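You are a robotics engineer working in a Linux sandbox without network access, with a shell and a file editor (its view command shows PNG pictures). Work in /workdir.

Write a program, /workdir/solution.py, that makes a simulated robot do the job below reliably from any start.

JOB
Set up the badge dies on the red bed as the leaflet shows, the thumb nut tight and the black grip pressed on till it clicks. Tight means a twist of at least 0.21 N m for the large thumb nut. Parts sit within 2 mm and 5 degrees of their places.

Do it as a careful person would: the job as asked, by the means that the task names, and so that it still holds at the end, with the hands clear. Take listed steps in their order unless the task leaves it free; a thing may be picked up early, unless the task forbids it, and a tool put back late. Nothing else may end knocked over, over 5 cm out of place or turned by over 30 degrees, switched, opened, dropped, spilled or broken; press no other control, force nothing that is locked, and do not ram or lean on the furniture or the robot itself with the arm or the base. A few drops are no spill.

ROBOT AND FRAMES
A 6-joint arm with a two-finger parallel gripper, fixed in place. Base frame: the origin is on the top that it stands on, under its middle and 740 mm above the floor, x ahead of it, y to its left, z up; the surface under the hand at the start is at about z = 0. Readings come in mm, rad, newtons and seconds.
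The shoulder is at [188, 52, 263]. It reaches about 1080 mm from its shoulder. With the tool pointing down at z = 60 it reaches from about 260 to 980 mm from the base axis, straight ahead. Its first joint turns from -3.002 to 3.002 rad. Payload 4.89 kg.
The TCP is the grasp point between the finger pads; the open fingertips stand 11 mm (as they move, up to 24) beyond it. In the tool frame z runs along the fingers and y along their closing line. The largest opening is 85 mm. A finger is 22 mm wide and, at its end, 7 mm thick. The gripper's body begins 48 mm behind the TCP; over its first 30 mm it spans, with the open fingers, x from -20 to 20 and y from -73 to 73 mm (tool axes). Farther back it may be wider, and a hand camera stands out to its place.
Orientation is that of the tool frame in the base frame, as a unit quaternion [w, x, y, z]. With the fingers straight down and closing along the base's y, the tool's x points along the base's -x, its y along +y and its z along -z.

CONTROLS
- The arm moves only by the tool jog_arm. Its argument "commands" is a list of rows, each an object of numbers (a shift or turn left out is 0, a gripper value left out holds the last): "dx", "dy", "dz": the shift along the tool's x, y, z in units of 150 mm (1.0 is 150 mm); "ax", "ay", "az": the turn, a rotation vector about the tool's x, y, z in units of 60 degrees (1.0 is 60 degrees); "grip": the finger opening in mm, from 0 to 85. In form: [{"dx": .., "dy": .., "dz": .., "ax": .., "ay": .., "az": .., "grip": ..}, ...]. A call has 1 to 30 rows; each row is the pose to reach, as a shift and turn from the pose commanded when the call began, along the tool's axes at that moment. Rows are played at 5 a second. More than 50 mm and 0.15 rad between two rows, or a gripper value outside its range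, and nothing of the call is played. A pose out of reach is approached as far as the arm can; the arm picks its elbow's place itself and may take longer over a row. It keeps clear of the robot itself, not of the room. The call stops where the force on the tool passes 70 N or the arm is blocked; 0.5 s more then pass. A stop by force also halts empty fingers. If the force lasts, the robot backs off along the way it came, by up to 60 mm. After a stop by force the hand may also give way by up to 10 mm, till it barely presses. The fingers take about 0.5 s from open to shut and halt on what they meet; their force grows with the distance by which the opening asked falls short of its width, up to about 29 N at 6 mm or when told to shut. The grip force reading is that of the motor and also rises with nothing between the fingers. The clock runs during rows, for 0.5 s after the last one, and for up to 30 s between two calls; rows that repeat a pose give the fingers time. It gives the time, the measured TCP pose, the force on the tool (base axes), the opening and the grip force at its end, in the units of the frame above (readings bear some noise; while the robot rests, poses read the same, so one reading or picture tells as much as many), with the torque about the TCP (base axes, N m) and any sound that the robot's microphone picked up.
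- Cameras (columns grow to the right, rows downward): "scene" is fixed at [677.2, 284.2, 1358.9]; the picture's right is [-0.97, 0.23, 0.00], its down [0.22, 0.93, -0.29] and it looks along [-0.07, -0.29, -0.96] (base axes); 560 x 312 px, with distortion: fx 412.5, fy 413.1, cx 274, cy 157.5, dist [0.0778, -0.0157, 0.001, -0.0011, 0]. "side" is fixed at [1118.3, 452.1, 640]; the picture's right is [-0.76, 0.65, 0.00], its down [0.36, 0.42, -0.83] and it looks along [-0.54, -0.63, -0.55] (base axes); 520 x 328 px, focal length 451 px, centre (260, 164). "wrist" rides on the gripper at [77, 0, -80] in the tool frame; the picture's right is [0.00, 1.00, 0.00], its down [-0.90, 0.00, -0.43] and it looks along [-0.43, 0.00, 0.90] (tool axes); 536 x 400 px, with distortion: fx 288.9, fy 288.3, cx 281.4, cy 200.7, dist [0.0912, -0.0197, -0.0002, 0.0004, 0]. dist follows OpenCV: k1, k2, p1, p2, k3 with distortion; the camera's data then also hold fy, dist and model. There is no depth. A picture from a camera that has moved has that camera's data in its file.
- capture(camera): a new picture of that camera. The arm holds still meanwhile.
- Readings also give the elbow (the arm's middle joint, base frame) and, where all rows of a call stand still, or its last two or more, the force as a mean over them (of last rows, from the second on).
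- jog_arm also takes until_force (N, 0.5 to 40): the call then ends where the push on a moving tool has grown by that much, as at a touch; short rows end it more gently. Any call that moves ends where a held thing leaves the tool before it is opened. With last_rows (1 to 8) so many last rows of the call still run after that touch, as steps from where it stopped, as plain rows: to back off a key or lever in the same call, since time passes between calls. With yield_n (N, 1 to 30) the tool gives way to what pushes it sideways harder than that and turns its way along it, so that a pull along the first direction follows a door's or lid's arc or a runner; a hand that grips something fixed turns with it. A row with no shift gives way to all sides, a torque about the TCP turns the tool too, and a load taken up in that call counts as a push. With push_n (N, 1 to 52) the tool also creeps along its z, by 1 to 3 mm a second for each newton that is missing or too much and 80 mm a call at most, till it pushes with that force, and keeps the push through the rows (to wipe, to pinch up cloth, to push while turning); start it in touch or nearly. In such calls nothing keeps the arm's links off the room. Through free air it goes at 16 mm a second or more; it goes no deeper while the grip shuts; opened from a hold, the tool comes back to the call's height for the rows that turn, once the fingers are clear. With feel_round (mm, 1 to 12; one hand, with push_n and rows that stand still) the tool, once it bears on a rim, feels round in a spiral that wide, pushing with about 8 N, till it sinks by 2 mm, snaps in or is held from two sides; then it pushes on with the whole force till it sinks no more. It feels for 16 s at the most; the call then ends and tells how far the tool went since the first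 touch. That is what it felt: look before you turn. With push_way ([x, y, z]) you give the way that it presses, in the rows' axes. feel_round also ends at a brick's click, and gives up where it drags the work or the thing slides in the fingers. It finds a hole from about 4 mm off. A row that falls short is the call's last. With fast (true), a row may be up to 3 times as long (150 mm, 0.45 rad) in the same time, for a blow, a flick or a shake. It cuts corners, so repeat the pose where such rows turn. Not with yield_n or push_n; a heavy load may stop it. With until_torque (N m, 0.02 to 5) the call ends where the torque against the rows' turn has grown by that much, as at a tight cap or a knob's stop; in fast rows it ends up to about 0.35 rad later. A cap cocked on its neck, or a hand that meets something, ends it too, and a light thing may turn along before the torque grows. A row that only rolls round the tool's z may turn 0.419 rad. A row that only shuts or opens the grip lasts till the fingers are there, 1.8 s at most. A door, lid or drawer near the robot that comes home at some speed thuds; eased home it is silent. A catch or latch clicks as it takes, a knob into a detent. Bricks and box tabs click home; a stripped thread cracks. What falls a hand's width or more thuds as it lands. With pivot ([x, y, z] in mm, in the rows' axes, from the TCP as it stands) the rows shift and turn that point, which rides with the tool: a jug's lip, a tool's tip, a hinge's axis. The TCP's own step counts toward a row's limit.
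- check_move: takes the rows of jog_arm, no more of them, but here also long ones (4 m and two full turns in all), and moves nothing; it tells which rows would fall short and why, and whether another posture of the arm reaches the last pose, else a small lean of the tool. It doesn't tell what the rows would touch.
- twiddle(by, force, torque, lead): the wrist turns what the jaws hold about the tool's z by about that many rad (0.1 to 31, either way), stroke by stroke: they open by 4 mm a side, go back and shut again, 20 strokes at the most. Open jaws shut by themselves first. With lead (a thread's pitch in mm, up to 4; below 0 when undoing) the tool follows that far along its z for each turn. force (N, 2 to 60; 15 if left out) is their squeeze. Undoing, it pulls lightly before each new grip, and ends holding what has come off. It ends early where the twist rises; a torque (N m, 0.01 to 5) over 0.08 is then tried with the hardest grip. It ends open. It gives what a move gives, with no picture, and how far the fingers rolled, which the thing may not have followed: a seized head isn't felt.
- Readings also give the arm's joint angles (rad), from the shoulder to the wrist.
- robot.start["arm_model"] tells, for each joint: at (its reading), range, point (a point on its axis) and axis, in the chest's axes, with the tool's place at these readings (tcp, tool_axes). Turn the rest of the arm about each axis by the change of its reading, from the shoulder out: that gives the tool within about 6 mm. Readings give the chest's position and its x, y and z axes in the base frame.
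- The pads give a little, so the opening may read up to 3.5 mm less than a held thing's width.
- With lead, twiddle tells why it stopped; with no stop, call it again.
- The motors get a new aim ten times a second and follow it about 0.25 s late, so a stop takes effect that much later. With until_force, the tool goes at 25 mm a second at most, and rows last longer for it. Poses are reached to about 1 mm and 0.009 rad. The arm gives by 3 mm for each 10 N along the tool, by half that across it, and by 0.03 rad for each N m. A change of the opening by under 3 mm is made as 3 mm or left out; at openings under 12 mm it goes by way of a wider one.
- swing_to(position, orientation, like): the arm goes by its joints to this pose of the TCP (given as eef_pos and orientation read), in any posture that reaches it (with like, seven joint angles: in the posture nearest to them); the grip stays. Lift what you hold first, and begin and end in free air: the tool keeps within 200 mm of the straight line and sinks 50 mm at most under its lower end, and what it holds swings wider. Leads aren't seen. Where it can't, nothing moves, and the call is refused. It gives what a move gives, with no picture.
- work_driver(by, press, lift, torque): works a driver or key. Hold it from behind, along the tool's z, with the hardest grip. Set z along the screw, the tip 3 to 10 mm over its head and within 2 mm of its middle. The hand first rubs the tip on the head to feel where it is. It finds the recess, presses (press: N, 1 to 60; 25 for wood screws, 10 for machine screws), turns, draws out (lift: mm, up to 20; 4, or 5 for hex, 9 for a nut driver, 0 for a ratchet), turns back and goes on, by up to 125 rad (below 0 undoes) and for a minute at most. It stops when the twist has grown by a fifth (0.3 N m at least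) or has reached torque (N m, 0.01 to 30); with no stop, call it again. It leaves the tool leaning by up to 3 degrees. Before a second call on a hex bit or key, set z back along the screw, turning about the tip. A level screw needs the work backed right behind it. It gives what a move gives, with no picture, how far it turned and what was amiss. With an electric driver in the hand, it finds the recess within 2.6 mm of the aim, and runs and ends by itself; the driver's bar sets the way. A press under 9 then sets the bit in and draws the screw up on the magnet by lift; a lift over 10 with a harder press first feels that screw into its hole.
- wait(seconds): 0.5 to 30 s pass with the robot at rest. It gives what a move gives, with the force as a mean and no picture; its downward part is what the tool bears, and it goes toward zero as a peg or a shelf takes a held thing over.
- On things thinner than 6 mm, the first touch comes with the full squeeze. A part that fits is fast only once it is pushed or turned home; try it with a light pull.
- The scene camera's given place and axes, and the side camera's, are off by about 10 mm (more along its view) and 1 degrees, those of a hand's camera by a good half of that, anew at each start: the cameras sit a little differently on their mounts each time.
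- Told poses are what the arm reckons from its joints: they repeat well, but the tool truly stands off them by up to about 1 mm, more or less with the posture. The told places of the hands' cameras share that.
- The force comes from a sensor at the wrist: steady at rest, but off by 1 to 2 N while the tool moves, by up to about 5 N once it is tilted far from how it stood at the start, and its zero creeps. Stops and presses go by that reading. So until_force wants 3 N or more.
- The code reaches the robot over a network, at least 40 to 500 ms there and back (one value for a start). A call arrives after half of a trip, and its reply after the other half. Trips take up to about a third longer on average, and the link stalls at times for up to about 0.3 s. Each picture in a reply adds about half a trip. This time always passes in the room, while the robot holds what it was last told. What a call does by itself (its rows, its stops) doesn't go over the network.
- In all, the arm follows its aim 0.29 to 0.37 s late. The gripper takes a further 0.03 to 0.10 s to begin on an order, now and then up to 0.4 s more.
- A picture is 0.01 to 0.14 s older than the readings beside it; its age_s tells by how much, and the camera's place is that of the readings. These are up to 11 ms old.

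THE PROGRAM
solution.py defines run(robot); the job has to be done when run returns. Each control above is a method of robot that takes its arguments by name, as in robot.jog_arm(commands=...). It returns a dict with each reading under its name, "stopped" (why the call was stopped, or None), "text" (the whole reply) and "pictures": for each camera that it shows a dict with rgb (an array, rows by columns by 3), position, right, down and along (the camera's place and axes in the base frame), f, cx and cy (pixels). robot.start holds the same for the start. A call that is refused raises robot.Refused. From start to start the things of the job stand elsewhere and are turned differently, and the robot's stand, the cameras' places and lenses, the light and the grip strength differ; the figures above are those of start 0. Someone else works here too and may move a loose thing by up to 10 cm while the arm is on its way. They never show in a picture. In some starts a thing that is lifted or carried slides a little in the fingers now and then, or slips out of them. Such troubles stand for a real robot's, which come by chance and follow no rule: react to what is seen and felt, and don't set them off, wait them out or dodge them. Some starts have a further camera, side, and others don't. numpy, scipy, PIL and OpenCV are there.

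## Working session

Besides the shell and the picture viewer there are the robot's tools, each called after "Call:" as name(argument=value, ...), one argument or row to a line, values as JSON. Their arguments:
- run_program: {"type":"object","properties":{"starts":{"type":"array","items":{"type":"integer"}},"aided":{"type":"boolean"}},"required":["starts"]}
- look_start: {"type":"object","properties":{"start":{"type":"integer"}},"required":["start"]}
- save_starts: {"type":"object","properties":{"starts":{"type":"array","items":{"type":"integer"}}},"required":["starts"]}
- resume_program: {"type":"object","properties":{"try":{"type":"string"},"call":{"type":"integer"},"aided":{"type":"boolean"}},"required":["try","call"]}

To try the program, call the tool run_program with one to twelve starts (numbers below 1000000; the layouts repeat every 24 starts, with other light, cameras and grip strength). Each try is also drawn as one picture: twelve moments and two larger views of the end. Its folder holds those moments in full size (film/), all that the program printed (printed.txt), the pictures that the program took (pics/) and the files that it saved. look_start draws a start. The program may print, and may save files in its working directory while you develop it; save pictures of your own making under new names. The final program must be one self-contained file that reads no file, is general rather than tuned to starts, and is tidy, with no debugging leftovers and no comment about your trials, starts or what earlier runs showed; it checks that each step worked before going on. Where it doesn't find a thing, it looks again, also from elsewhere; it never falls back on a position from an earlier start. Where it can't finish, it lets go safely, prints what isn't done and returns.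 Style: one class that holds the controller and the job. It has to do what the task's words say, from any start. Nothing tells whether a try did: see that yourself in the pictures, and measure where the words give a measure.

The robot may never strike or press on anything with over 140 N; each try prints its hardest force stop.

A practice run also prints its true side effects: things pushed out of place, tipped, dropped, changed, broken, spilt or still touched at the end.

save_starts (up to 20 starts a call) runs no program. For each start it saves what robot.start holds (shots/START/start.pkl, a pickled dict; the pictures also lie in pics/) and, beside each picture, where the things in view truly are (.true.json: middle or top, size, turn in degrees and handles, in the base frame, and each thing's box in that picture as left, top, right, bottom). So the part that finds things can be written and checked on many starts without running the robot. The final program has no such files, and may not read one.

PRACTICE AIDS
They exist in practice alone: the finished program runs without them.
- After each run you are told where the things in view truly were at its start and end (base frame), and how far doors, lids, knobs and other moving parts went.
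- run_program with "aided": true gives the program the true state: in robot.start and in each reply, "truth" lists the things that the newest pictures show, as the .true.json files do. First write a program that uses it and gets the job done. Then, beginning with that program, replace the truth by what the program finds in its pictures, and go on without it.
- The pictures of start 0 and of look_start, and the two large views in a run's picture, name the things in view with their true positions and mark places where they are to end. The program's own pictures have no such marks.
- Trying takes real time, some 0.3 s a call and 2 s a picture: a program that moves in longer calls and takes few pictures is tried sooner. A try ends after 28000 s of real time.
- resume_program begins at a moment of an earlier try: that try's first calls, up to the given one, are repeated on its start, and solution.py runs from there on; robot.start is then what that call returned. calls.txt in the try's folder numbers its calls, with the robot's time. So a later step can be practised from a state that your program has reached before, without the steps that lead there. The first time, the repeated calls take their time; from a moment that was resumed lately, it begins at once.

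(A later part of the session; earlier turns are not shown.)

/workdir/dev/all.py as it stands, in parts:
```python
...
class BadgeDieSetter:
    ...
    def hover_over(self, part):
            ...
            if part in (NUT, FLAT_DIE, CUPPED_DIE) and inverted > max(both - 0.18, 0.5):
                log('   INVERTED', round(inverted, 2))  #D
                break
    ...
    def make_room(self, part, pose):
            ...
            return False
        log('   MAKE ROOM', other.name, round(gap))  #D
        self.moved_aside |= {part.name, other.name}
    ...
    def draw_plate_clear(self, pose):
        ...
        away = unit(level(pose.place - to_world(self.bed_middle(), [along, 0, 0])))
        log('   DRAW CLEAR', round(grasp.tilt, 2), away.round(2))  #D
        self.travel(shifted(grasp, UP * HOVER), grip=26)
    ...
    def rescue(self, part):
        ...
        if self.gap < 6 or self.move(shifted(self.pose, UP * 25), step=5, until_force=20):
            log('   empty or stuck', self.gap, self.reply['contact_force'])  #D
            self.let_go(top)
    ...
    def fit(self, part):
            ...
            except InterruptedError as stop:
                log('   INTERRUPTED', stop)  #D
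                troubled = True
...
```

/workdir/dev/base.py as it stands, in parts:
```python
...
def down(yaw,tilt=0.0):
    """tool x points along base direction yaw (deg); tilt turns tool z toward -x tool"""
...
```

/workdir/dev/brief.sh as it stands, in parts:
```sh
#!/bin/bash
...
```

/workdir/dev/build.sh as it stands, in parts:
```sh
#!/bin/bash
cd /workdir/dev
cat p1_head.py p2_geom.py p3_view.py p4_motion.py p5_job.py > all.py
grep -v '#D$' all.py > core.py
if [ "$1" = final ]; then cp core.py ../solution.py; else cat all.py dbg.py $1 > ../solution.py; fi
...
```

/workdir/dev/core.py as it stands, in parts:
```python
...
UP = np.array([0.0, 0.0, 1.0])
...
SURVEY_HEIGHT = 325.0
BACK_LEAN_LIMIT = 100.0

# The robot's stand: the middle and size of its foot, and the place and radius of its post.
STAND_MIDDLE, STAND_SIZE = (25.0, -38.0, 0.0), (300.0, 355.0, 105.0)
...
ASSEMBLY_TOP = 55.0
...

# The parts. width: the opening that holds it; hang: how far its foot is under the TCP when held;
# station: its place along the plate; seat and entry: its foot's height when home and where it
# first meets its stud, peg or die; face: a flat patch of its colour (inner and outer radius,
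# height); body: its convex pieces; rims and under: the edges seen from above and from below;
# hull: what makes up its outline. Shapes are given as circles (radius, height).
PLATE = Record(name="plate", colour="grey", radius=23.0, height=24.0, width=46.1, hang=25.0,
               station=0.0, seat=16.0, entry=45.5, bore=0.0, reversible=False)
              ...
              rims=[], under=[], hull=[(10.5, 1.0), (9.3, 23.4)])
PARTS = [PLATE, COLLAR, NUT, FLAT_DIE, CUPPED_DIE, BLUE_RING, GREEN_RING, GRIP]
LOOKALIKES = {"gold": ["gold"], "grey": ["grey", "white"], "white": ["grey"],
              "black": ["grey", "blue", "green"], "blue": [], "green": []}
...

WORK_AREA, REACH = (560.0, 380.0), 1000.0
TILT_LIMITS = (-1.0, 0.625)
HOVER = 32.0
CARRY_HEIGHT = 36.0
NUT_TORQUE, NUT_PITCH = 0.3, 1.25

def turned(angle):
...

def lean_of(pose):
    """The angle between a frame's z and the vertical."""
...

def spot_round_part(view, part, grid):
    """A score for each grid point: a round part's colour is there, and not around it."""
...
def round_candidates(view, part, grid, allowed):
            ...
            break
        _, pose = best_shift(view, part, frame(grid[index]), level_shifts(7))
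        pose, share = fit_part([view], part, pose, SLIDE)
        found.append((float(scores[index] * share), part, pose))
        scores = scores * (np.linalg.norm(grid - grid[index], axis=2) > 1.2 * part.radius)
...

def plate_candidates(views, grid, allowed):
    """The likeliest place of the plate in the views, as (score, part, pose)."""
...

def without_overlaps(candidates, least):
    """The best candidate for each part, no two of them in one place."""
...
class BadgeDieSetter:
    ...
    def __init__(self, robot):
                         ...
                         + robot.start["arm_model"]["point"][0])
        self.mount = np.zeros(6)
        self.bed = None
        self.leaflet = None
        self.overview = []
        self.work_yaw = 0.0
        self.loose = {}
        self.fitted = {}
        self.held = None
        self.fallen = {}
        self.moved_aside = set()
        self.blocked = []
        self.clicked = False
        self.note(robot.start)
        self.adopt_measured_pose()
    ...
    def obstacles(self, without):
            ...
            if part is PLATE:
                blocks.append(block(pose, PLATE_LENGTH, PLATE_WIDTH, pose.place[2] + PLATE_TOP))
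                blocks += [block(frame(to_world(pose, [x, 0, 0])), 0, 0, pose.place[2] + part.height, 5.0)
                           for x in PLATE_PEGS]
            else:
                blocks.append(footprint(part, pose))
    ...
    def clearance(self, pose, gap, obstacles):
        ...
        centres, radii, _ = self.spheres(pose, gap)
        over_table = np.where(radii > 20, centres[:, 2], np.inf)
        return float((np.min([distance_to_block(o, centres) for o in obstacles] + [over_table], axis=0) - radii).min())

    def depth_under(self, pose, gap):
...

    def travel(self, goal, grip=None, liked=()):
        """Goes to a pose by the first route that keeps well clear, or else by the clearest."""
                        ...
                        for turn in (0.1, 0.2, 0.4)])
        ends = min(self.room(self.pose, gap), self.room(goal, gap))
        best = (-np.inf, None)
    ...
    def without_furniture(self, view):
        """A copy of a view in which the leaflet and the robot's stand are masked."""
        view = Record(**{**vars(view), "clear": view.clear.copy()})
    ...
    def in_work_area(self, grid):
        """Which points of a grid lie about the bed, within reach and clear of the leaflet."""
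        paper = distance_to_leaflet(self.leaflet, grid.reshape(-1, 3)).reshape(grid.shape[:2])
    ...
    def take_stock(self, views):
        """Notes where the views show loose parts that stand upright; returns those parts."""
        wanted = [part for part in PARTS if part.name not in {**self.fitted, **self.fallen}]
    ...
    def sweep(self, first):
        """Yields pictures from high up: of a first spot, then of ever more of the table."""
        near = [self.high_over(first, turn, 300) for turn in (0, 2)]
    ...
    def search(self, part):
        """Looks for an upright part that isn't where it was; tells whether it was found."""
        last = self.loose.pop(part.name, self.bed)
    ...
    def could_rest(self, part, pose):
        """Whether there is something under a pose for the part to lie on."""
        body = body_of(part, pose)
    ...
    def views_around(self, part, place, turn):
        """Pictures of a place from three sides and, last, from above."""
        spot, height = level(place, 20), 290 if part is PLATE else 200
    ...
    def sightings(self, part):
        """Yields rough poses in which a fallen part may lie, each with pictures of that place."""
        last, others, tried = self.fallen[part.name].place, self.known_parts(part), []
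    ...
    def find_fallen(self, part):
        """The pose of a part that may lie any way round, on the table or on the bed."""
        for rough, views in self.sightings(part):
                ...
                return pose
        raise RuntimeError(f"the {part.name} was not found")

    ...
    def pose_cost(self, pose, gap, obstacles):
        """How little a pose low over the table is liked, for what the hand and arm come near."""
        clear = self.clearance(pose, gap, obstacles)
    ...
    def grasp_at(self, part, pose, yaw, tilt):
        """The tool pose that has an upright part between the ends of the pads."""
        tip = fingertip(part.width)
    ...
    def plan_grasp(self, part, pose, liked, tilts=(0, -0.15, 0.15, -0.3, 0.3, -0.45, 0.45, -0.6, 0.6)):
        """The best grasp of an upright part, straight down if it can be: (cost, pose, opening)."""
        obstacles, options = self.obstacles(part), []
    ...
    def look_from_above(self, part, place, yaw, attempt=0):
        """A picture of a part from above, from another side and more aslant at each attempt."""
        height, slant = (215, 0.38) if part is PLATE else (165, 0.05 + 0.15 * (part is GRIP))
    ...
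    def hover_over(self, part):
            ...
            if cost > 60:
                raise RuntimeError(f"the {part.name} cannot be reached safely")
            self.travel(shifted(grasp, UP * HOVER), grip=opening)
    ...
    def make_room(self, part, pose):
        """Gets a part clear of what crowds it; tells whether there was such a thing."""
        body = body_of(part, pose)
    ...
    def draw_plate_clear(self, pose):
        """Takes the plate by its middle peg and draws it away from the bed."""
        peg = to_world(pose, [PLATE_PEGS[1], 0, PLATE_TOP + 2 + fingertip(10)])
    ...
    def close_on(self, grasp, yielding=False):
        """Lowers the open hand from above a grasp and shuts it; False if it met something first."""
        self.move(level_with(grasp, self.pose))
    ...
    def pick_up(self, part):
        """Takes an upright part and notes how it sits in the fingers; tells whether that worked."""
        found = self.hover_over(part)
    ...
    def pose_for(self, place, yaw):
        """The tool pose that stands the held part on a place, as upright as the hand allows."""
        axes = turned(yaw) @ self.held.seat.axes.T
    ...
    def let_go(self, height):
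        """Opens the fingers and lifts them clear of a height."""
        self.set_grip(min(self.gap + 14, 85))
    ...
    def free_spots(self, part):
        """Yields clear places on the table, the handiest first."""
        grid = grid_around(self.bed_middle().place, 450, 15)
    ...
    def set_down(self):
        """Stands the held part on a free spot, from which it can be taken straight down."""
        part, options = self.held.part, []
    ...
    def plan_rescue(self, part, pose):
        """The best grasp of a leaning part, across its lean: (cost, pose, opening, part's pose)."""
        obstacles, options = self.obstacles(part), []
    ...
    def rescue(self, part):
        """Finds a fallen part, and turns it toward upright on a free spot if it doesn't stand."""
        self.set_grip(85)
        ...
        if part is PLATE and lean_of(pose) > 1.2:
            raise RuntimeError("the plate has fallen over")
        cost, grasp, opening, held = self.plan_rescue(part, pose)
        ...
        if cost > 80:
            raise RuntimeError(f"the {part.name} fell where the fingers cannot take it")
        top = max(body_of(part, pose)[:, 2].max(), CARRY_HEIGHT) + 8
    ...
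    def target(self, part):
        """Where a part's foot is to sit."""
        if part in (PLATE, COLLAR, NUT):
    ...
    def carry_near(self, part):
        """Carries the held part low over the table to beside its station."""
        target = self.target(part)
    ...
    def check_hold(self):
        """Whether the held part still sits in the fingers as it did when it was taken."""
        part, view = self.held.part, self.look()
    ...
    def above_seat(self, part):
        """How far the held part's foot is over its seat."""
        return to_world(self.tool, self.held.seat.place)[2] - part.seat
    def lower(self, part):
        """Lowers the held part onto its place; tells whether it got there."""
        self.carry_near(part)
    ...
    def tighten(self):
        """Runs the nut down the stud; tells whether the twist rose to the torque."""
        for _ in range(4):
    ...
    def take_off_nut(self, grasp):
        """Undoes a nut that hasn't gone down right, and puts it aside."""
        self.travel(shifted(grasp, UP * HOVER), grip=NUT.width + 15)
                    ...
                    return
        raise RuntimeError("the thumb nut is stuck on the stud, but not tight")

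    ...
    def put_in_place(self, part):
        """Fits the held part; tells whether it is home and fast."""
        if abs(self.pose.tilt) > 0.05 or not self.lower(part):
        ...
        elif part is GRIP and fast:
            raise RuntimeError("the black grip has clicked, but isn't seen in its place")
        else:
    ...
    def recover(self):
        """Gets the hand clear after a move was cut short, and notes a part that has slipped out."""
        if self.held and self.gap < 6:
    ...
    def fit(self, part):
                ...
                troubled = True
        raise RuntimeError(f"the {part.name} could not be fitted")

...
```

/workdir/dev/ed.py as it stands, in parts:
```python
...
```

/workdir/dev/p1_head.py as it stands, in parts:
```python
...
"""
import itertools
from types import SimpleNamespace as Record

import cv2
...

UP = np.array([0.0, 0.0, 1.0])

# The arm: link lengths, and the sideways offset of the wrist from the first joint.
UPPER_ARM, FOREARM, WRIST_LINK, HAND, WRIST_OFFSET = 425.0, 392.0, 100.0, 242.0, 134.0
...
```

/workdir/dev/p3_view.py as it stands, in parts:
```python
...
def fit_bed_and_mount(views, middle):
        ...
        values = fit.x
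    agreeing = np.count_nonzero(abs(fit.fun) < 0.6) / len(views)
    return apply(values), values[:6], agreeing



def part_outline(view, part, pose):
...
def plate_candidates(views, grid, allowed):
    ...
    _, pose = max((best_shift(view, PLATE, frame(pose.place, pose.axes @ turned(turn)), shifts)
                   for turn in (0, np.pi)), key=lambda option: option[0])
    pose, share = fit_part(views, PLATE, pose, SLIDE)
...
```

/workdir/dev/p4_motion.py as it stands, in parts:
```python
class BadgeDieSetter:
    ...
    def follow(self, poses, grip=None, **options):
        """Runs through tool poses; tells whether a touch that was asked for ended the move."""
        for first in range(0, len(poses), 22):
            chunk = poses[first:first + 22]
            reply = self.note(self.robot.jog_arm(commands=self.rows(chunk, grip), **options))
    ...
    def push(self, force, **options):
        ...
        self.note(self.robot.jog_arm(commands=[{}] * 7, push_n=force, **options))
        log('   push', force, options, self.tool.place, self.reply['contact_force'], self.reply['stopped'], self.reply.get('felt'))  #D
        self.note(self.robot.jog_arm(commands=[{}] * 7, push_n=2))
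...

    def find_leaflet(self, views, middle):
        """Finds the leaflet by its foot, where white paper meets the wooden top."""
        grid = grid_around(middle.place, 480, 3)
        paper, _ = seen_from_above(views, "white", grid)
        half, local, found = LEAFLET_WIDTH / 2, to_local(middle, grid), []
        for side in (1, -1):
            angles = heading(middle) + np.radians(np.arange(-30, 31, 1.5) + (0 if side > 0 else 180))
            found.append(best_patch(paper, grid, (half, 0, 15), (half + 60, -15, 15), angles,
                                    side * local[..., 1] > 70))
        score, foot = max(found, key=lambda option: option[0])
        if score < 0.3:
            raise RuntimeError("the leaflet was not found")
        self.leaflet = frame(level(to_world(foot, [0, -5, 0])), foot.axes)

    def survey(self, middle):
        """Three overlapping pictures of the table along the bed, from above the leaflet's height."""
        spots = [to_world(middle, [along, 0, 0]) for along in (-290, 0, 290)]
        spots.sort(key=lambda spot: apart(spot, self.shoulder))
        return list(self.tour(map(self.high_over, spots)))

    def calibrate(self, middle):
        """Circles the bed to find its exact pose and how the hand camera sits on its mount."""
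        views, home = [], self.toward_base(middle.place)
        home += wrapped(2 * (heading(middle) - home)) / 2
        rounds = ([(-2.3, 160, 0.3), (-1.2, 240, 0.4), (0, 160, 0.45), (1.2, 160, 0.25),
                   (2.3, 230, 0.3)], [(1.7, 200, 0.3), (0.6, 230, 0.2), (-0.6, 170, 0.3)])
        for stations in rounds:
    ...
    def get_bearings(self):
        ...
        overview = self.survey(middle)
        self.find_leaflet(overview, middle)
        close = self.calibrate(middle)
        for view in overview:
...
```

```bash
cd /workdir/dev; ./brief.sh 032 '|ways|fallen spot|set down|rescue grip'
```

```text
== /workdir/runs/032_start84
   hover share 0.24 0.53 [ 793.  -206.3    0.5] T[824, -137, 12] y4 t0
   DROP 15
   fallen fit [ 590.3 -132.2   45. ] 14 T[593, -132, 46] y-121 t15
   found [ 593.6 -132.3   47.2] 15 T[593, -132, 46] y-121 t15
   rescue 0.0 0.0 60.0 [ 594. -132.   60.]
   fallen fit [596.5 -13.3  13.5] 1 T[596, -14, 13] y-133 t0
   found [596.3 -13.6  13.6] 0 T[596, -14, 13] y-133 t0
   DROP 5
   fallen fit [ 476.5 -131.9   48. ] 22 T[476, -132, 48] y-53 t19
   found [ 475.9 -132.    48.7] 19 T[476, -132, 48] y-53 t19
   rescue 0.0 0.0 60.0 [ 476. -132.   61.]
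   fallen fit [475.  -12.8  14.5] 4 T[474, -12, 13] y-56 t0
   found [474.5 -12.4  13.9] 0 T[474, -12, 13] y-56 t0
   grasp 9.0 tilt -0.3 opening 36.8
DONE
calls 310 pictures 90 cpu 27 time 680.3
== /workdir/runs/032_start90
   grasp 7.5 tilt 0.15 opening 36.7
   DROP 13
   fallen fit [ 641.7 -163.6   45. ] 14 T[639, -165, 47] y165 t16
   found [ 638.8 -165.5   47.6] 16 T[639, -165, 47] y165 t16
   rescue 0.0 0.0 60.0 [ 639. -166.   60.]
   fallen fit [744.7 -60.1  14.5] 1 T[744, -61, 13] y171 t0
   found [744.  -60.5  13.8] 0 T[744, -61, 13] y171 t0
   DROP 15
   fallen fit [504.1 -87.9  14. ] 3 T[505, -87, 13] y-23 t0
   found [504.8 -86.9  14. ] 1 T[505, -87, 13] y-23 t0
   grasp 7.6 tilt -0.15 opening 36.8
DONE
calls 298 pictures 90 cpu 29 time 700.3
== /workdir/runs/032_start91
   grasp 1.8 tilt 0 opening 61.1
   hover share 0.0 0.49 [ 820.6 -309.9    1. ] T[900, -332, 6] y-107 t0
   DROP 7
   fallen fit [ 585.8 -246.9   45. ] 14 T[590, -247, 47] y4 t17
   found [ 589.6 -248.3   47.7] 13 T[590, -247, 47] y4 t17
   rescue 0.0 0.0 60.0 [ 590. -248.   60.]
   fallen fit [ 602.1 -125.4   14. ] 3 T[601, -125, 13] y-4 t0
   found [ 601.4 -125.7   13.7] 0 T[601, -125, 13] y-4 t0
   DROP 16
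   fallen fit [ 458.  -249.4   46.5] 19 T[459, -248, 46] y116 t15
   found [ 458.2 -249.    47.1] 15 T[459, -248, 46] y116 t15
   rescue 0.1 0.0 60.0 [ 458. -249.   60.]
   fallen fit [ 469.1 -126.9   14. ] 1 T[469, -126, 13] y102 t0
   found [ 469.3 -126.4   13.8] 0 T[469, -126, 13] y102 t0
   grasp 9.0 tilt 0.3 opening 62.5
DONE
calls 314 pictures 91 cpu 27 time 720.7
== /workdir/runs/032_start92
   touch 8.2 [4.1, -2.1, -3.3] [ 1.  -0.6  8.1]
   DROP 14
   fallen fit [ 621.  -227.8   45. ] 14 T[618, -230, 46] y111 t14
   found [ 618.6 -229.3   47. ] 14 T[618, -230, 46] y111 t14
   rescue 1.4 0.0 60.0 [ 619. -229.   60.]
   fallen fit [ 622.  -102.3   13.5] 1 T[621, -103, 13] y106 t0
   found [ 621.4 -102.4   14.2] 0 T[621, -103, 13] y106 t0
   DROP 9
   fallen fit [ 489.9 -223.4   46. ] 19 T[491, -223, 46] y36 t15
   found [ 491.2 -223.1   47.1] 15 T[491, -223, 46] y36 t15
   rescue 0.0 0.0 60.0 [ 491. -223.   60.]
   fallen fit [ 621.  -102.8   13.5] 3 T[621, -103, 13] y47 t0
   found [ 620.9 -102.6   13.7] 1 T[621, -103, 13] y47 t0
   grasp 9.0 tilt 0.3 opening 62.5
DONE
calls 290 pictures 87 cpu 26 time 684.2
== /workdir/runs/032_start93
   grasp 7.5 tilt 0.15 opening 36.7
   DROP 13
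   fallen fit [ 580.3 -172.2   45. ] 14 T[578, -172, 46] y167 t14
   found [ 577.6 -172.5   47.1] 15 T[578, -172, 46] y167 t14
   rescue 0.0 0.0 60.0 [ 578. -172.   60.]
   fallen fit [ 715.8 -118.6   13.5] 1 T[717, -118, 13] y169 t0
   found [ 716.1 -118.9   13.7] 0 T[717, -118, 13] y169 t0
   DROP 6
   fallen fit [ 459.8 -189.7   47.5] 18 T[460, -189, 48] y14 t19
   found [ 459.6 -189.3   48.5] 13 T[460, -189, 48] y14 t19
   rescue 0.0 0.0 60.0 [ 460. -189.   61.]
   fallen fit [460.8 -43.6  14. ] 1 T[461, -43, 13] y13 t0
   found [461.1 -43.1  14.2] 0 T[461, -43, 13] y13 t0
DONE
calls 302 pictures 87 cpu 26 time 748.8
== /workdir/runs/032_start94
   DROP 8
   fallen fit [ 598.1 -245.    45. ] 14 T[597, -246, 46] y126 t14
   found [ 596.5 -245.8   47. ] 12 T[597, -246, 46] y126 t14
   rescue 0.1 0.0 60.0 [ 596. -246.   60.]
   fallen fit [ 720.4 -317.9   13.5] 0 T[721, -319, 13] y131 t0
   found [ 720.4 -318.4   13.6] 0 T[721, -319, 13] y131 t0
   DROP 17
   fallen fit [ 482.9 -328.6   14. ] 2 T[483, -329, 13] y158 t0
   found [ 483.  -328.4   13.8] 0 T[483, -329, 13] y158 t0
DONE
calls 279 pictures 82 cpu 22 time 627.0
```

```bash
cd /workdir/dev; cat > e.py <<'E'
from ed import *
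f='p4_motion.py'
cut(f,'    def find_leaflet(self, views, middle):','    def calibrate(self, middle):','''    def find_leaflet(self, views, middle):
        """Finds the leaflet by its foot, where paper meets wood; tells whether it was there."""
        grid = grid_around(middle.place, 480, 3)
        paper, _ = seen_from_above(views, "white", grid)
        half, across, found = LEAFLET_WIDTH / 2, to_local(middle, grid)[..., 1], []
        for side, turn in ((1, 0), (-1, np.pi)):
            angles = heading(middle) + turn + np.radians(np.arange(-30, 31, 1.5))
            found.append(best_patch(paper, grid, (half, 0, 15), (half + 60, -15, 15), angles,
                                    side * across > 70))
        score, foot = max(found, key=FIRST)
        if score > 0.3:
            self.leaflet = frame(level(to_world(foot, [0, -5, 0])), foot.axes)
        return score > 0.3

    def survey(self, middle):
        """Pictures of the table along the bed, from high up, till they show the leaflet."""
        spots = [to_world(middle, [along, 0, 0]) for along in (-290, 0, 290)]
        spots.sort(key=lambda spot: apart(spot, self.shoulder))
        views = []
        for turn in (0, 1.2, -1.2):
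            views += self.tour(self.high_over(spot, turn) for spot in spots)
            if views and self.find_leaflet(views, middle):
                return views
        raise RuntimeError("the leaflet, which the arm has to keep clear of, was not found")

''')
sub(f,'''        self.find_leaflet(overview, middle)
''','')
sub(f,'''        for first in range(0, len(poses), 22):
''','''        turn = rotation_vector(poses[0].axes @ self.aim.axes.T)
        shares = np.linspace(0, 1, int(np.linalg.norm(turn) / 0.145) + 2)[1:-1]
        poses = [frame(self.aim.place, rotation(s * turn) @ self.aim.axes) for s in shares] + poses
        for first in range(0, len(poses), 22):
''')
import re
for f in ('p3_view.py','p4_motion.py','p5_job.py'):
    s=open(f).read(); s=s.replace('key=lambda option: option[0]','key=FIRST'); open(f,'w').write(s)
sub('p1_head.py','import itertools\n','import itertools\nfrom operator import itemgetter\n')
sub('p1_head.py','UP = np.array([0.0, 0.0, 1.0])\n','UP = np.array([0.0, 0.0, 1.0])\nFIRST = itemgetter(0)\n')
sub('p1_head.py','195.0\n\n\n','195.0\n\n')
sub('p3_view.py','agreeing\n\n\n\n','agreeing\n\n\n')
E
python3 e.py; ./build.sh final; for f in p?_*.py; do awk -v f=$f 'length>100 && !/#D$/ {print f":"NR": "$0}' $f; done; for f in p?_*.py; do head -3 $f | cat -A | cut -c1-40; tail -1 $f | cat -A | cut -c1-50; done
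```

```text
p3_view.py:259:     steps = np.linalg.norm(sample(view.ink, pixels + across) - sample(view.ink, pixels - across), axis=2)
p3_view.py:291:             pixels, strength = nearest_edges(profiles, np.linalg.norm(profiles.slopes, axis=2), reach)
p3_view.py:313:         kernel = ramp(np.minimum(radii - low + cell * (low == 0), high - radii), -cell / 2, cell / 2)
p3_view.py:314:         seen, total = (cv2.filter2D(layer, -1, kernel / kernel.sum(), borderType=cv2.BORDER_CONSTANT)
p3_view.py:328:     return grid_around(level(view.place) + ahead, min(1.15 * height, 450), np.clip(height / 190, 1, 2))
p3_view.py:426:             shapes = [cv2.fillConvexPoly(np.zeros(window.shape, np.uint8), cv2.convexHull(group), 1, 8, 4)
p4_motion.py:178:         return [(part, places[part.name]) for part in PARTS if part is not without and part.name in places]
p4_motion.py:187:                 blocks += [block(frame(to_world(pose, [x, 0, 0])), 0, 0, pose.place[2] + part.height, 5.0)
p4_motion.py:197:         return float((np.min([distance_to_block(o, centres) for o in obstacles] + [over_table], axis=0) - radii).min())
p4_motion.py:241:             feet = [to_world(self.bed, [np.clip(to_local(self.bed, pose.place)[0], -150, 300), 0, 0])
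p4_motion.py:245:         detours += [[halfway + out * unit(level(halfway - self.shoulder))] for out in (80, 180, -80)]
p4_motion.py:334:         """Finds the bed roughly, in the fixed cameras or else by sweeping the hand's over the table."""
p4_motion.py:337:         views = [self.view_of(start, name) for name in ("scene", "side") if name in start["pictures"]]
p4_motion.py:341:         spots += [level(self.shoulder) + 550 * turned(bearing + turn)[:, 0] for turn in (0, 0.7, -0.7)]
p4_motion.py:405:         along = [self.facing(level(self.bed.place, 80), heading(self.bed) + turn) for turn in (0, np.pi)]
p5_job.py:38:         return self.tour(near + [self.high_over(to_world(self.bed_middle(), [along, across, 0]), turn)
p5_job.py:72:                 _, pose = best_shift(view, part, frame(level(last, part.seat + 4)), level_shifts(30))
p5_job.py:109:         repeats = sum(apart(pose.place, other.place) < 12 and abs(np.sin(pose.yaw - other.yaw)) < 0.3
p5_job.py:111:         return (max(0, 12 - clear) / 4 + 8 * max(0, 3 - clear) + max(0, 30 - room) / 10 + 21 * repeats
p5_job.py:120:     def plan_grasp(self, part, pose, liked, tilts=(0, -0.15, 0.15, -0.3, 0.3, -0.45, 0.45, -0.6, 0.6)):
p5_job.py:142:         """Brings the open hand over a loose part: its pose and grasp, or None if it isn't upright."""
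p5_job.py:166:             _, share = fit_part([close], part, best_shift(close, part, pose, level_shifts(3))[1], SLIDE)
p5_job.py:169:             _, inverted = fit_part([above, close], part, turned_over(part, frame(level(pose.place), pose.axes)), SLIDE)
p5_job.py:201:         grasps = [self.facing(peg, yaw, np.arctan2(pose.axes[:, 2] @ turned(yaw)[:, 0], pose.axes[2, 2]))
p5_job.py:236:             self.held = Record(part=part, seat=relative(self.tool, frame(level(pose.place), pose.axes)),
p5_job.py:291:                                 + 0.3 * abs(pose.yaw - self.pose.yaw), pose, frame(spot, turned(yaw))))
p5_job.py:317:             held = pose if part is PLATE else frame(np.zeros(3), turned(yaw) @ rotation([0, -needed, 0]))
p5_job.py:328:                     cost = (extra + abs(tilt) + 20 * max(0, left - 0.15) + (9 - depth) / 2 + (14 - spare) / 6
p5_job.py:352:         self.travel(level_with(grasp, frame(UP * (top + self.depth_under(grasp, opening)))), grip=opening)
p5_job.py:371:         return frame(level(place, part.seat), self.bed.axes if part is PLATE else turned(self.work_yaw))
p5_job.py:387:         pose, share = fit_part([view], part, best_shift(view, part, before, level_shifts(14))[1], SLIDE)
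p5_job.py:418:             reply = self.note(self.robot.twiddle(by=31, force=15, torque=NUT_TORQUE, lead=NUT_PITCH))
p5_job.py:430:                 reply = self.note(self.robot.twiddle(by=-31, force=15, torque=2 * NUT_TORQUE, lead=-NUT_PITCH))
p5_job.py:434:                     self.held = Record(part=NUT, seen=None, seat=relative(self.tool, frame(self.tool.place - UP * NUT.hang)))
p5_job.py:440:         """Presses the grip till it clicks: as it is held, then harder with the shut fingers on it."""
p5_job.py:457:         """Measures a part on the bed, from more places if need be; its pose if it is in its place."""
p5_job.py:466:             if share > 0.42 and np.hypot(*miss.place[:2]) < 2 and abs(miss.place[2]) < 2.5 and lean_of(miss) < 0.07:
"""Sets up the badge dies on the red bed
$
Lengths are in mm and angles in rad. The
NUT_TORQUE, NUT_PITCH = 0.3, 1.25$
$
def turned(angle):$
    """The rotation by an angle about th
                                              z * 
$
def make_view(picture, mount=np.zeros(6)
    """A picture with its camera's pose 
$
$
class BadgeDieSetter:$
    """The arm's controller and the job.
        self.work_yaw = min(along, key=lambda pose
$
    # Finding the loose parts$
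$
    BadgeDieSetter(robot).run()$
```

```bash
cd /workdir/dev; mkdir -p bak; cp p?_*.py bak/; cat > e.py <<'E'
from ed import *
f='p1_head.py'
open(f,'a').write('\n')
sub(f,'''# The parts. width: the opening that holds it; hang: how far its foot is under the TCP when held;
# station: its place along the plate; seat and entry: its foot's height when home and where it
# first meets its stud, peg or die; face: a flat patch of its colour (inner and outer radius,
# height); body: its convex pieces; rims and under: the edges seen from above and from below;
# hull: what makes up its outline. Shapes are given as circles (radius, height).
''','''# The parts. Their shapes are given as circles (radius, height).
#   width: the opening that holds it             hang: how far its foot is under the TCP when held
#   station: its place along the plate           seat: its foot's height when it is home
#   entry: its foot's height where it first meets its stud, peg or die
#   face: a flat patch of its colour (inner radius, outer radius, height)
#   body: its convex pieces                      hull: what makes up its outline
#   rims, under: its edges as seen from above and from below
''')
sub(f,'''PARTS = [PLATE, COLLAR, NUT, FLAT_DIE, CUPPED_DIE, BLUE_RING, GREEN_RING, GRIP]
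LOOKALIKES''','''
# The leaflet's order of steps.
PARTS = [PLATE, COLLAR, NUT, FLAT_DIE, CUPPED_DIE, BLUE_RING, GREEN_RING, GRIP]

# For each colour, those that can pass for it in glare or shadow.
LOOKALIKES''')
sub(f,'"grey": ["grey", "white"]','"grey": ["grey", "white", "blue"]')
sub(f,'''WORK_AREA, REACH = (560.0, 380.0), 1000.0
TILT_LIMITS = (-1.0, 0.625)
HOVER = 32.0
CARRY_HEIGHT = 36.0
NUT_TORQUE, NUT_PITCH = 0.3, 1.25
''','''# Where parts are sought: how far along and across from the bed, and how far from the shoulder.
WORK_AREA, REACH = (560.0, 380.0), 1000.0

TILT_LIMITS = (-1.0, 0.625)
GRASP_TILTS = (0, -0.15, 0.15, -0.3, 0.3, -0.45, 0.45, -0.6, 0.6)
AWKWARD, UNSAFE = 20.0, 70.0  # costs of a grasp
HOVER = 32.0
CARRY_HEIGHT = 36.0
NUT_TORQUE, NUT_PITCH = 0.3, 1.25  # N m; mm a turn
ATTEMPTS = 14
''')
open('p2_geom.py','a').write('\n')
sub('p2_geom.py','''def lean_of(pose):''','''def on_table(pose):
    return frame(level(pose.place), pose.axes)


def lean_of(pose):''')
f='p3_view.py'
sub(f,'''    steps = np.linalg.norm(sample(view.ink, pixels + across) - sample(view.ink, pixels - across), axis=2)
''','''    steps = np.linalg.norm(sample(view.ink, pixels + across) - sample(view.ink, pixels - across),
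                           axis=2)
''')
sub(f,'''            pixels, strength = nearest_edges(profiles, np.linalg.norm(profiles.slopes, axis=2), reach)
''','''            steepness = np.linalg.norm(profiles.slopes, axis=2)
            pixels, strength = nearest_edges(profiles, steepness, reach)
''')
sub(f,'''        kernel = ramp(np.minimum(radii - low + cell * (low == 0), high - radii), -cell / 2, cell / 2)
        seen, total = (cv2.filter2D(layer, -1, kernel / kernel.sum(), borderType=cv2.BORDER_CONSTANT)
''','''        band = ramp(np.minimum(radii - low + cell * (low == 0), high - radii), -cell / 2, cell / 2)
        seen, total = (cv2.filter2D(layer, -1, band / band.sum(), borderType=cv2.BORDER_CONSTANT)
''')
sub(f,'''    return grid_around(level(view.place) + ahead, min(1.15 * height, 450), np.clip(height / 190, 1, 2))
''','''    reach, cell = min(1.15 * height, 450), np.clip(height / 190, 1, 2)
    return grid_around(level(view.place) + ahead, reach, cell)
''')
sub(f,'''            shapes = [cv2.fillConvexPoly(np.zeros(window.shape, np.uint8), cv2.convexHull(group), 1, 8, 4)
                      for group in np.split(np.int32((pixels - low) * 16), ends)]
''','''            hulls = map(cv2.convexHull, np.split(np.int32((pixels - low) * 16), ends))
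            shapes = [cv2.fillConvexPoly(np.zeros(window.shape, np.uint8), hull, 1, shift=4)
                      for hull in hulls]
''')
sub(f,'''def spot_round_part(view, part, grid):''','''def refind(view, part, pose, reach):
    """Fits a part that stands within some reach of a pose: (pose, share of its edges found)."""
    _, pose = best_shift(view, part, pose, level_shifts(reach))
    return fit_part([view], part, pose, SLIDE)


def stands_on_its_head(views, part, pose, share):
    """Whether a part, of whose edges a share fit upright, fits about as well upside down."""
    if part not in (NUT, FLAT_DIE, CUPPED_DIE):
        return False
    _, inverted = fit_part(views, part, turned_over(part, on_table(pose)), SLIDE)
    return inverted > max(share - 0.18, 0.5)


def spot_round_part(view, part, grid):''')
sub(f,'''        _, pose = best_shift(view, part, frame(grid[index]), level_shifts(7))
        pose, share = fit_part([view], part, pose, SLIDE)
''','''        pose, share = refind(view, part, frame(grid[index]), 7)
''')
f='p4_motion.py'
sub(f,'''        self.mount = np.zeros(6)
        self.bed = None
        self.leaflet = None
        self.overview = []
        self.work_yaw = 0.0
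        self.loose = {}
        self.fitted = {}
        self.held = None
        self.fallen = {}
        self.moved_aside = set()
        self.blocked = []
        self.clicked = False
''','''        self.mount = np.zeros(6)  # the hand camera's offset from its told pose
        self.bed = None
        self.leaflet = None
        self.overview = []  # views of the whole table
        self.work_yaw = 0.0  # the hand's yaw over the bed
        self.loose = {}  # by name, the poses of parts that stand on the table,
        self.fitted = {}  # of those that are in their places,
        self.fallen = {}  # and where those were last known that now have to be sought
        self.held = None  # the part in the fingers, with its poses in the tool frame
        self.moved_aside = set()
        self.blocked = []  # grasps at which the fingers met something on the way down
        self.clicked = False
''')
sub(f,'''        return [(part, places[part.name]) for part in PARTS if part is not without and part.name in places]
''','''        return [(part, places[part.name]) for part in PARTS
                if part is not without and part.name in places]
''')
sub(f,'''                blocks.append(block(pose, PLATE_LENGTH, PLATE_WIDTH, pose.place[2] + PLATE_TOP))
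                blocks += [block(frame(to_world(pose, [x, 0, 0])), 0, 0, pose.place[2] + part.height, 5.0)
                           for x in PLATE_PEGS]
''','''                pegs = to_world(pose, [(x, 0, part.height) for x in PLATE_PEGS])
                blocks += [block(frame(peg), 0, 0, peg[2], 5.0) for peg in pegs]
                blocks.append(block(pose, PLATE_LENGTH, PLATE_WIDTH, pose.place[2] + PLATE_TOP))
''')
sub(f,'''        over_table = np.where(radii > 20, centres[:, 2], np.inf)
        return float((np.min([distance_to_block(o, centres) for o in obstacles] + [over_table], axis=0) - radii).min())
''','''        distances = [distance_to_block(obstacle, centres) for obstacle in obstacles]
        over_table = np.where(radii > 20, centres[:, 2], np.inf)
        return float((np.min(distances + [over_table], axis=0) - radii).min())
''')
cut(f,'    def travel(self, goal, grip=None, liked=()):','        ends = min(self.room','''    def detours(self, goal):
        """Lists of points to go by: none, along the bed, farther out or in, round the shoulder."""
        start, detours = self.pose.place, [[]]
        if self.bed is not None:
            along = np.clip(to_local(self.bed, [start, goal.place])[:, 0], -150, 300)
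            feet = [to_world(self.bed, [x, 0, 0]) for x in along]
            detours += [feet[:1], feet[1:], feet, [self.bed.place]]
        halfway = (start + goal.place) / 2
        outward = unit(level(halfway - self.shoulder))
        detours += [[halfway + distance * outward] for distance in (80, 180, -80)]
        swing = np.sign(wrapped(self.toward_base(goal.place) - self.toward_base(start)))
        return detours + [[self.shoulder + turned(swing * turn) @ (start - self.shoulder)
                           for turn in (0.1, 0.2, 0.4)]]

    def travel(self, goal, grip=None, liked=()):
        """Goes to a pose by the first route that keeps well clear, or else by the clearest."""
        gap = self.gap if grip is None else max(grip, self.gap)
        detours = [list(liked)] + self.detours(goal)
''')
sub(f,'''"""Finds the bed roughly, in the fixed cameras or else by sweeping the hand's over the table."""''','''"""Finds the bed roughly, where a fixed camera shows it or else by sweeping the table."""''')
sub(f,'''        views = [self.view_of(start, name) for name in ("scene", "side") if name in start["pictures"]]
''','''        views = [self.view_of(start, name) for name in start["pictures"] if name != "wrist"]
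''')
sub(f,'''        spots += [level(self.shoulder) + 550 * turned(bearing + turn)[:, 0] for turn in (0, 0.7, -0.7)]
''','''        spots += [self.shoulder + 550 * turned(bearing + turn)[:, 0] for turn in (0, 0.7, -0.7)]
''')
sub(f,'''        along = [self.facing(level(self.bed.place, 80), heading(self.bed) + turn) for turn in (0, np.pi)]
''','''        along = [self.facing(level(self.bed.place, 80), heading(self.bed) + turn)
                 for turn in (0, np.pi)]
''')
E
python3 e.py; python3 -c "
import pickle;d=pickle.load(open('/workdir/shots/0/start.pkl','rb'));print(list(d['pictures']))"
cat > p5_job.py <<'E'

    # Finding the loose parts

    def without_furniture(self, view):
        """A copy of a view in which the leaflet and the robot's stand are masked."""
        view = Record(**{**vars(view), "clear": view.clear.copy()})
        mask_solid(view, leaflet_points(self.leaflet))
        mask_solid(view, lattice(*STAND_SIZE) + STAND_MIDDLE)
        return view

    def in_work_area(self, grid):
        """Which points of a grid lie about the bed, within reach and clear of the leaflet."""
        paper = distance_to_leaflet(self.leaflet, grid.reshape(-1, 3)).reshape(grid.shape[:2])
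        return ((abs(to_local(self.bed_middle(), grid)[..., :2]) < WORK_AREA).all(2) & (paper > 0)
                & (np.linalg.norm((grid - self.shoulder)[..., :2], axis=2) < REACH))

    def take_stock(self, views):
        """Notes where the views show loose parts that stand upright; returns those parts."""
        wanted = [part for part in PARTS if part.name not in {**self.fitted, **self.fallen}]
        bed, assembly = self.bed_block(), self.assembly()
        candidates = []
        for view in map(self.without_furniture, views):
            mask_solid(view, to_world(assembly.pose, lattice(*2 * assembly.half, assembly.top)))
            grid = ground_in_view(view)
            allowed = (distance_across(bed, grid) > 0) & self.in_work_area(grid)
            for part in wanted:
                candidates += (plate_candidates(view, grid, allowed) if part is PLATE
                               else round_candidates(view, part, grid, allowed))
        seen = [(part, pose) for _, part, pose in without_overlaps(candidates, 0.4)
                if distance_across(bed, body_of(part, pose)).min() > -3]
        self.loose.update({part.name: pose for part, pose in seen})
        log('   stock', [p.name for p, _ in seen])  #D
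        return [part for part, _ in seen]

    def sweep(self, first):
        """Yields pictures from high up: of a first spot, then of ever more of the table."""
        near = [self.high_over(first, turn, 300) for turn in (0, 2)]
        wide = [self.high_over(to_world(self.bed_middle(), [along, across, 0]), turn)
                for across, turn in ((0, 1), (170, -1), (-170, -1)) for along in (0, -330, 330)]
        return self.tour(near + wide)

    def search(self, part):
        """Looks for an upright part that isn't where it was; tells whether it was found."""
        last = self.loose.pop(part.name, self.bed)
        if any(part in self.take_stock([view]) for view in self.sweep(last.place)):
            return True
        self.fallen[part.name] = last
        return False

    def views_around(self, part, place, turn):
        """Pictures of a place from three sides and, last, from above."""
        spot, height = level(place, 20), 290 if part is PLATE else 200
        home = self.toward_base(spot) + turn
        stations = [(spot, height, slant, self.all_yaws(home + side))
                    for side, slant in ((-2.1, 0.5), (0, 0.5), (2.1, 0.5), (1.0, 0.1))]
        return list(map(self.without_furniture, self.tour(stations)))

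    def sightings(self, part):
        """Yields rough poses in which a fallen part may lie, each with pictures of that place."""
        last, others, tried = self.fallen[part.name].place, self.known_parts(part), []
        if part is FLAT_DIE and distance_across(self.assembly(), last) < 10:
            # On the plate, whose colour it has, only its edges give it away.
            views, propped = self.views_around(part, last, 0), frame(level(last, part.seat + 4))
            if views:
                _, pose = best_shift(views[-1], part, propped, level_shifts(30))
                yield reoriented(part, pose, rotation([0, 0.25, 0])), views
        for view in map(self.without_furniture, self.sweep(last)):
            grid = grid_around(view.target, 270, 3)
            allowed = self.in_work_area(grid)
            for place in tried[1:]:
                allowed &= np.linalg.norm(grid - place, axis=2) > 30
            evidence = [evidence_of(view, part, others)]
            score, middle = spot_fallen([view], evidence, part, grid, allowed)
            log('   fallen spot', round(score, 2), middle.place.round(), truth(part))  #D
            if score < 0.2:
                continue
            tried.append(level(middle.place))
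            views = [view] + self.views_around(part, middle.place, len(tried))
            evidence = [evidence_of(view, part, others) for view in views]
            grid = grid_around(tried[-1], 180, 3)
            allowed = np.linalg.norm(grid - tried[-1], axis=2) < 45
            score, middle = spot_fallen(views, evidence, part, grid, allowed)
            if score > 0.15:
                yield fit_fallen(views, evidence, part, middle), views

    def could_rest(self, part, pose):
        """Whether there is something under a pose for the part to lie on."""
        body = body_of(part, pose)
        tops = [obstacle.top for obstacle in self.obstacles(part)
                if distance_across(obstacle, body).min() < 5]
        return -4 < body[:, 2].min() < max(tops, default=0) + 4

    def find_fallen(self, part):
        """The pose of a part that may lie any way round, on the table or on the bed."""
        for rough, views in self.sightings(part):
            log('   fallen fit', middle_of(part, rough).round(1), round(np.degrees(lean_of(rough))), truth(part))  #D
            pose, share = fit_any_way_round(views, part, rough)
            if share > 0.5 and self.could_rest(part, pose):
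                self.take_stock(views)
                return pose
        raise RuntimeError(f"the {part.name} was not found")

    # Picking up and setting down

    def pose_cost(self, pose, gap, obstacles):
        """How little a pose low over the table is liked, for what the hand and arm come near."""
        clear = self.clearance(pose, gap, obstacles)
        room = min(self.room(shifted(pose, UP * rise), gap) for rise in (0, 70))
        repeats = sum(apart(pose.place, other.place) < 12
                      and abs(np.sin(pose.yaw - other.yaw)) < 0.3 for other in self.blocked)
        return (max(0, 12 - clear) / 4 + 8 * max(0, 3 - clear)
                + max(0, 30 - room) / 10 + 2 * max(0, 10 - room)
                + 3 * max(0, abs(self.posture(pose).roll) - 2.4) + AWKWARD * repeats)

    def grasp_at(self, part, pose, yaw, tilt):
        """The tool pose that has an upright part between the ends of the pads."""
        tip = fingertip(part.width)
        pinch = level(pose.place, part.hang - tip + 5 * np.cos(tilt) + 11 * abs(np.sin(tilt)))
        return self.facing(pinch - (tip - 5) * tool_pose(UP, yaw, tilt).axes[:, 2], yaw, tilt)

    def plan_grasp(self, part, pose, liked, tilts=GRASP_TILTS):
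        """The best grasp of an upright part, straight down if it can be: (cost, pose, opening)."""
        obstacles, options = self.obstacles(part), []
        yaws = (heading(pose) + np.array([0, np.pi]) if part is PLATE
                else liked + np.radians(np.arange(0, 360, 15)))
        for tilt in tilts:
            for yaw in yaws:
                grasp = self.grasp_at(part, pose, yaw, tilt)
                cost = 6 * (tilt != 0) + 10 * abs(tilt) + 0.4 * abs(wrapped(yaw - liked))
                options += [(cost + extra + self.pose_cost(grasp, part.width + spare, obstacles),
                             grasp, part.width + spare) for spare, extra in ((15, 0), (8, 1))]
            if min(map(FIRST, options)) < 6:
                break
        return min(options, key=FIRST)

    def look_from_above(self, part, place, yaw, attempt):
        """A picture of a part from above, from another side and more aslant at each attempt."""
        height, slant = (215, 0.38) if part is PLATE else (165, 0.2 if part is GRIP else 0.05)
        return self.look_at(place, place[2] + height, max(slant, 0.3 * (attempt > 0)),
                            self.all_yaws(yaw + 0.7 * (-1) ** attempt * attempt))

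    def hover_over(self, part):
        """Brings the open hand over a loose part: (its pose, the grasp), or None if it's fallen."""
        for attempt in range(5):
            if part.name not in self.loose and not self.search(part):
                return None
            rough = self.loose[part.name]
            _, grasp, _ = self.plan_grasp(part, rough, self.work_yaw)
            above = self.look_from_above(part, rough.place, grasp.yaw, attempt)
            if part not in self.take_stock([above]):
                if not self.search(part):
                    return None
                continue
            pose = self.loose[part.name]
            if apart(pose.place, rough.place) > 30:
                continue
            cost, grasp, opening = self.plan_grasp(part, pose, grasp.yaw)
            log('   grasp', round(cost, 1), 'tilt', grasp.tilt, 'opening', opening)  #D
            if cost >= AWKWARD and self.make_room(part, pose):
                continue
            if cost >= UNSAFE:
                raise RuntimeError(f"the {part.name} cannot be reached safely")
            self.travel(shifted(grasp, UP * HOVER), grip=opening)
            close = self.look()
            if part is not PLATE:
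                pose = frame(pose.place, turned(grasp.yaw))
            _, still_there = refind(close, part, pose, 3)
            pose, share = fit_part([above, close], part, pose, SLIDE_AND_RISE)
            log('   hover share', round(still_there, 2), round(share, 2), pose.place.round(1), truth(part))  #D
            if stands_on_its_head([above, close], part, pose, share):
                log('   INVERTED')  #D
                break
            if min(still_there, share) > 0.5:
                self.loose[part.name] = on_table(pose)
                yaw = grasp.yaw + wrapped(2 * (heading(pose) - grasp.yaw)) / 2
                return pose, self.grasp_at(part, pose, yaw, grasp.tilt)
        self.fallen[part.name] = self.loose.pop(part.name, self.bed)
        return None

    def make_room(self, part, pose):
        """Gets a part clear of what crowds it; tells whether there was such a thing."""
        body = body_of(part, pose)
        if part is PLATE and distance_across(self.bed_block(), body).min() < 20:
            self.draw_plate_clear(pose)
            return True
        gaps = [(distance_across(footprint(other, place), body).min(), other)
                for other, place in self.known_parts(part)
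                if other.name in self.loose and other.name not in self.moved_aside]
        gap, other = min(gaps, key=FIRST, default=(np.inf, None))
        if gap > 25:
            return False
        log('   MAKE ROOM', other.name, round(gap))  #D
        self.moved_aside |= {part.name, other.name}
        if self.pick_up(other):
            self.set_down()
        return True

    def draw_plate_clear(self, pose):
        """Takes the plate by its middle peg and draws it away from the bed."""
        peg = to_world(pose, [PLATE_PEGS[1], 0, PLATE_TOP + 2 + fingertip(10)])
        axis = pose.axes[:, 2]
        grasps = [self.facing(peg, yaw, np.arctan2(axis @ turned(yaw)[:, 0], axis[2]))
                  for yaw in heading(pose) + np.array([0.5, -0.5]) * np.pi]
        grasp = max(grasps, key=lambda grasp: self.room(grasp, 26))
        along = np.clip(to_local(self.bed_middle(), pose.place)[0], -70, 70)
        away = unit(level(pose.place - to_world(self.bed_middle(), [along, 0, 0])))
        log('   DRAW CLEAR', round(grasp.tilt, 2), away.round(2))  #D
        self.travel(shifted(grasp, UP * HOVER), grip=26)
        if self.close_on(grasp, yielding=True):
            self.move(shifted(self.pose, 35 * away), step=5, until_force=20)
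            log('   drawn', self.gap, self.reply['stopped'])  #D
            self.let_go(ASSEMBLY_TOP)

    def close_on(self, grasp, yielding=False):
        """Lowers the open hand from above a grasp and shuts it; False if it met something first."""
        self.move(level_with(grasp, self.pose))
        if self.move(grasp, step=8, until_force=12):
            log('   MET', (self.tool.place - grasp.place).round(1), self.reply['contact_force'])  #D
            self.blocked.append(grasp)
            self.move(shifted(self.pose, UP * HOVER))
            return False
        self.settle(grasp)
        self.squeeze(yielding)
        return True

    def pick_up(self, part):
        """Takes an upright part and notes how it sits in the fingers; tells whether that worked."""
        found = self.hover_over(part)
        if found is None:
            return False
        (pose, grasp), opening = found, self.gap
        if not self.close_on(grasp):
            return False
        centred = pose.place - to_local(self.tool, pose.place)[1] * self.tool.axes[:, 1]
        pose, share = fit_part([self.look()], part, frame(centred, pose.axes), SLIDE)
        log('   gripped', self.gap, round(share, 2), to_local(self.tool, pose.place).round(2))  #D
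        if abs(self.gap - part.width) < 2.5 and share > 0.4:
            self.held = Record(part=part, seat=relative(self.tool, on_table(pose)),
                               seen=relative(self.tool, pose))
            del self.loose[part.name]
            return True
        if self.gap > EMPTY:
            self.fallen[part.name] = self.loose.pop(part.name)
        self.set_grip(opening)
        self.move(shifted(self.pose, UP * HOVER))
        return False

    def pose_for(self, place, yaw):
        """The tool pose that stands the held part on a place, as upright as the hand allows."""
        axes = turned(yaw) @ self.held.seat.axes.T
        pose = tool_pose(np.zeros(3), np.arctan2(axes[0, 1], -axes[1, 1]),
                         np.clip(np.arctan2(-axes[2, 0], -axes[2, 2]), *TILT_LIMITS))
        foot = absolute(pose, self.held.seat)
        lowest = body_of(self.held.part, foot)[:, 2].min()
        return self.facing(place - level(foot.place, lowest), pose.yaw, pose.tilt)

    def let_go(self, height):
        """Opens the fingers and lifts them clear of a height."""
        self.set_grip(min(self.gap + 14, WIDE_OPEN))
        self.held = None
        rise = height + self.depth_under(self.pose, self.gap) - self.pose.place[2]
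        self.move(shifted(self.pose, UP * max(rise, 5)), step=15)

    def free_spots(self, part):
        """Yields clear places on the table, the handiest first."""
        grid = grid_around(self.bed_middle().place, 450, 15)
        bare = cv2.blur(seen_from_above(self.overview, "wood", grid)[0], (7, 7)).ravel()
        spots = grid.reshape(-1, 3)
        line = np.linspace(-90, 90, 7) if part is PLATE else [0]
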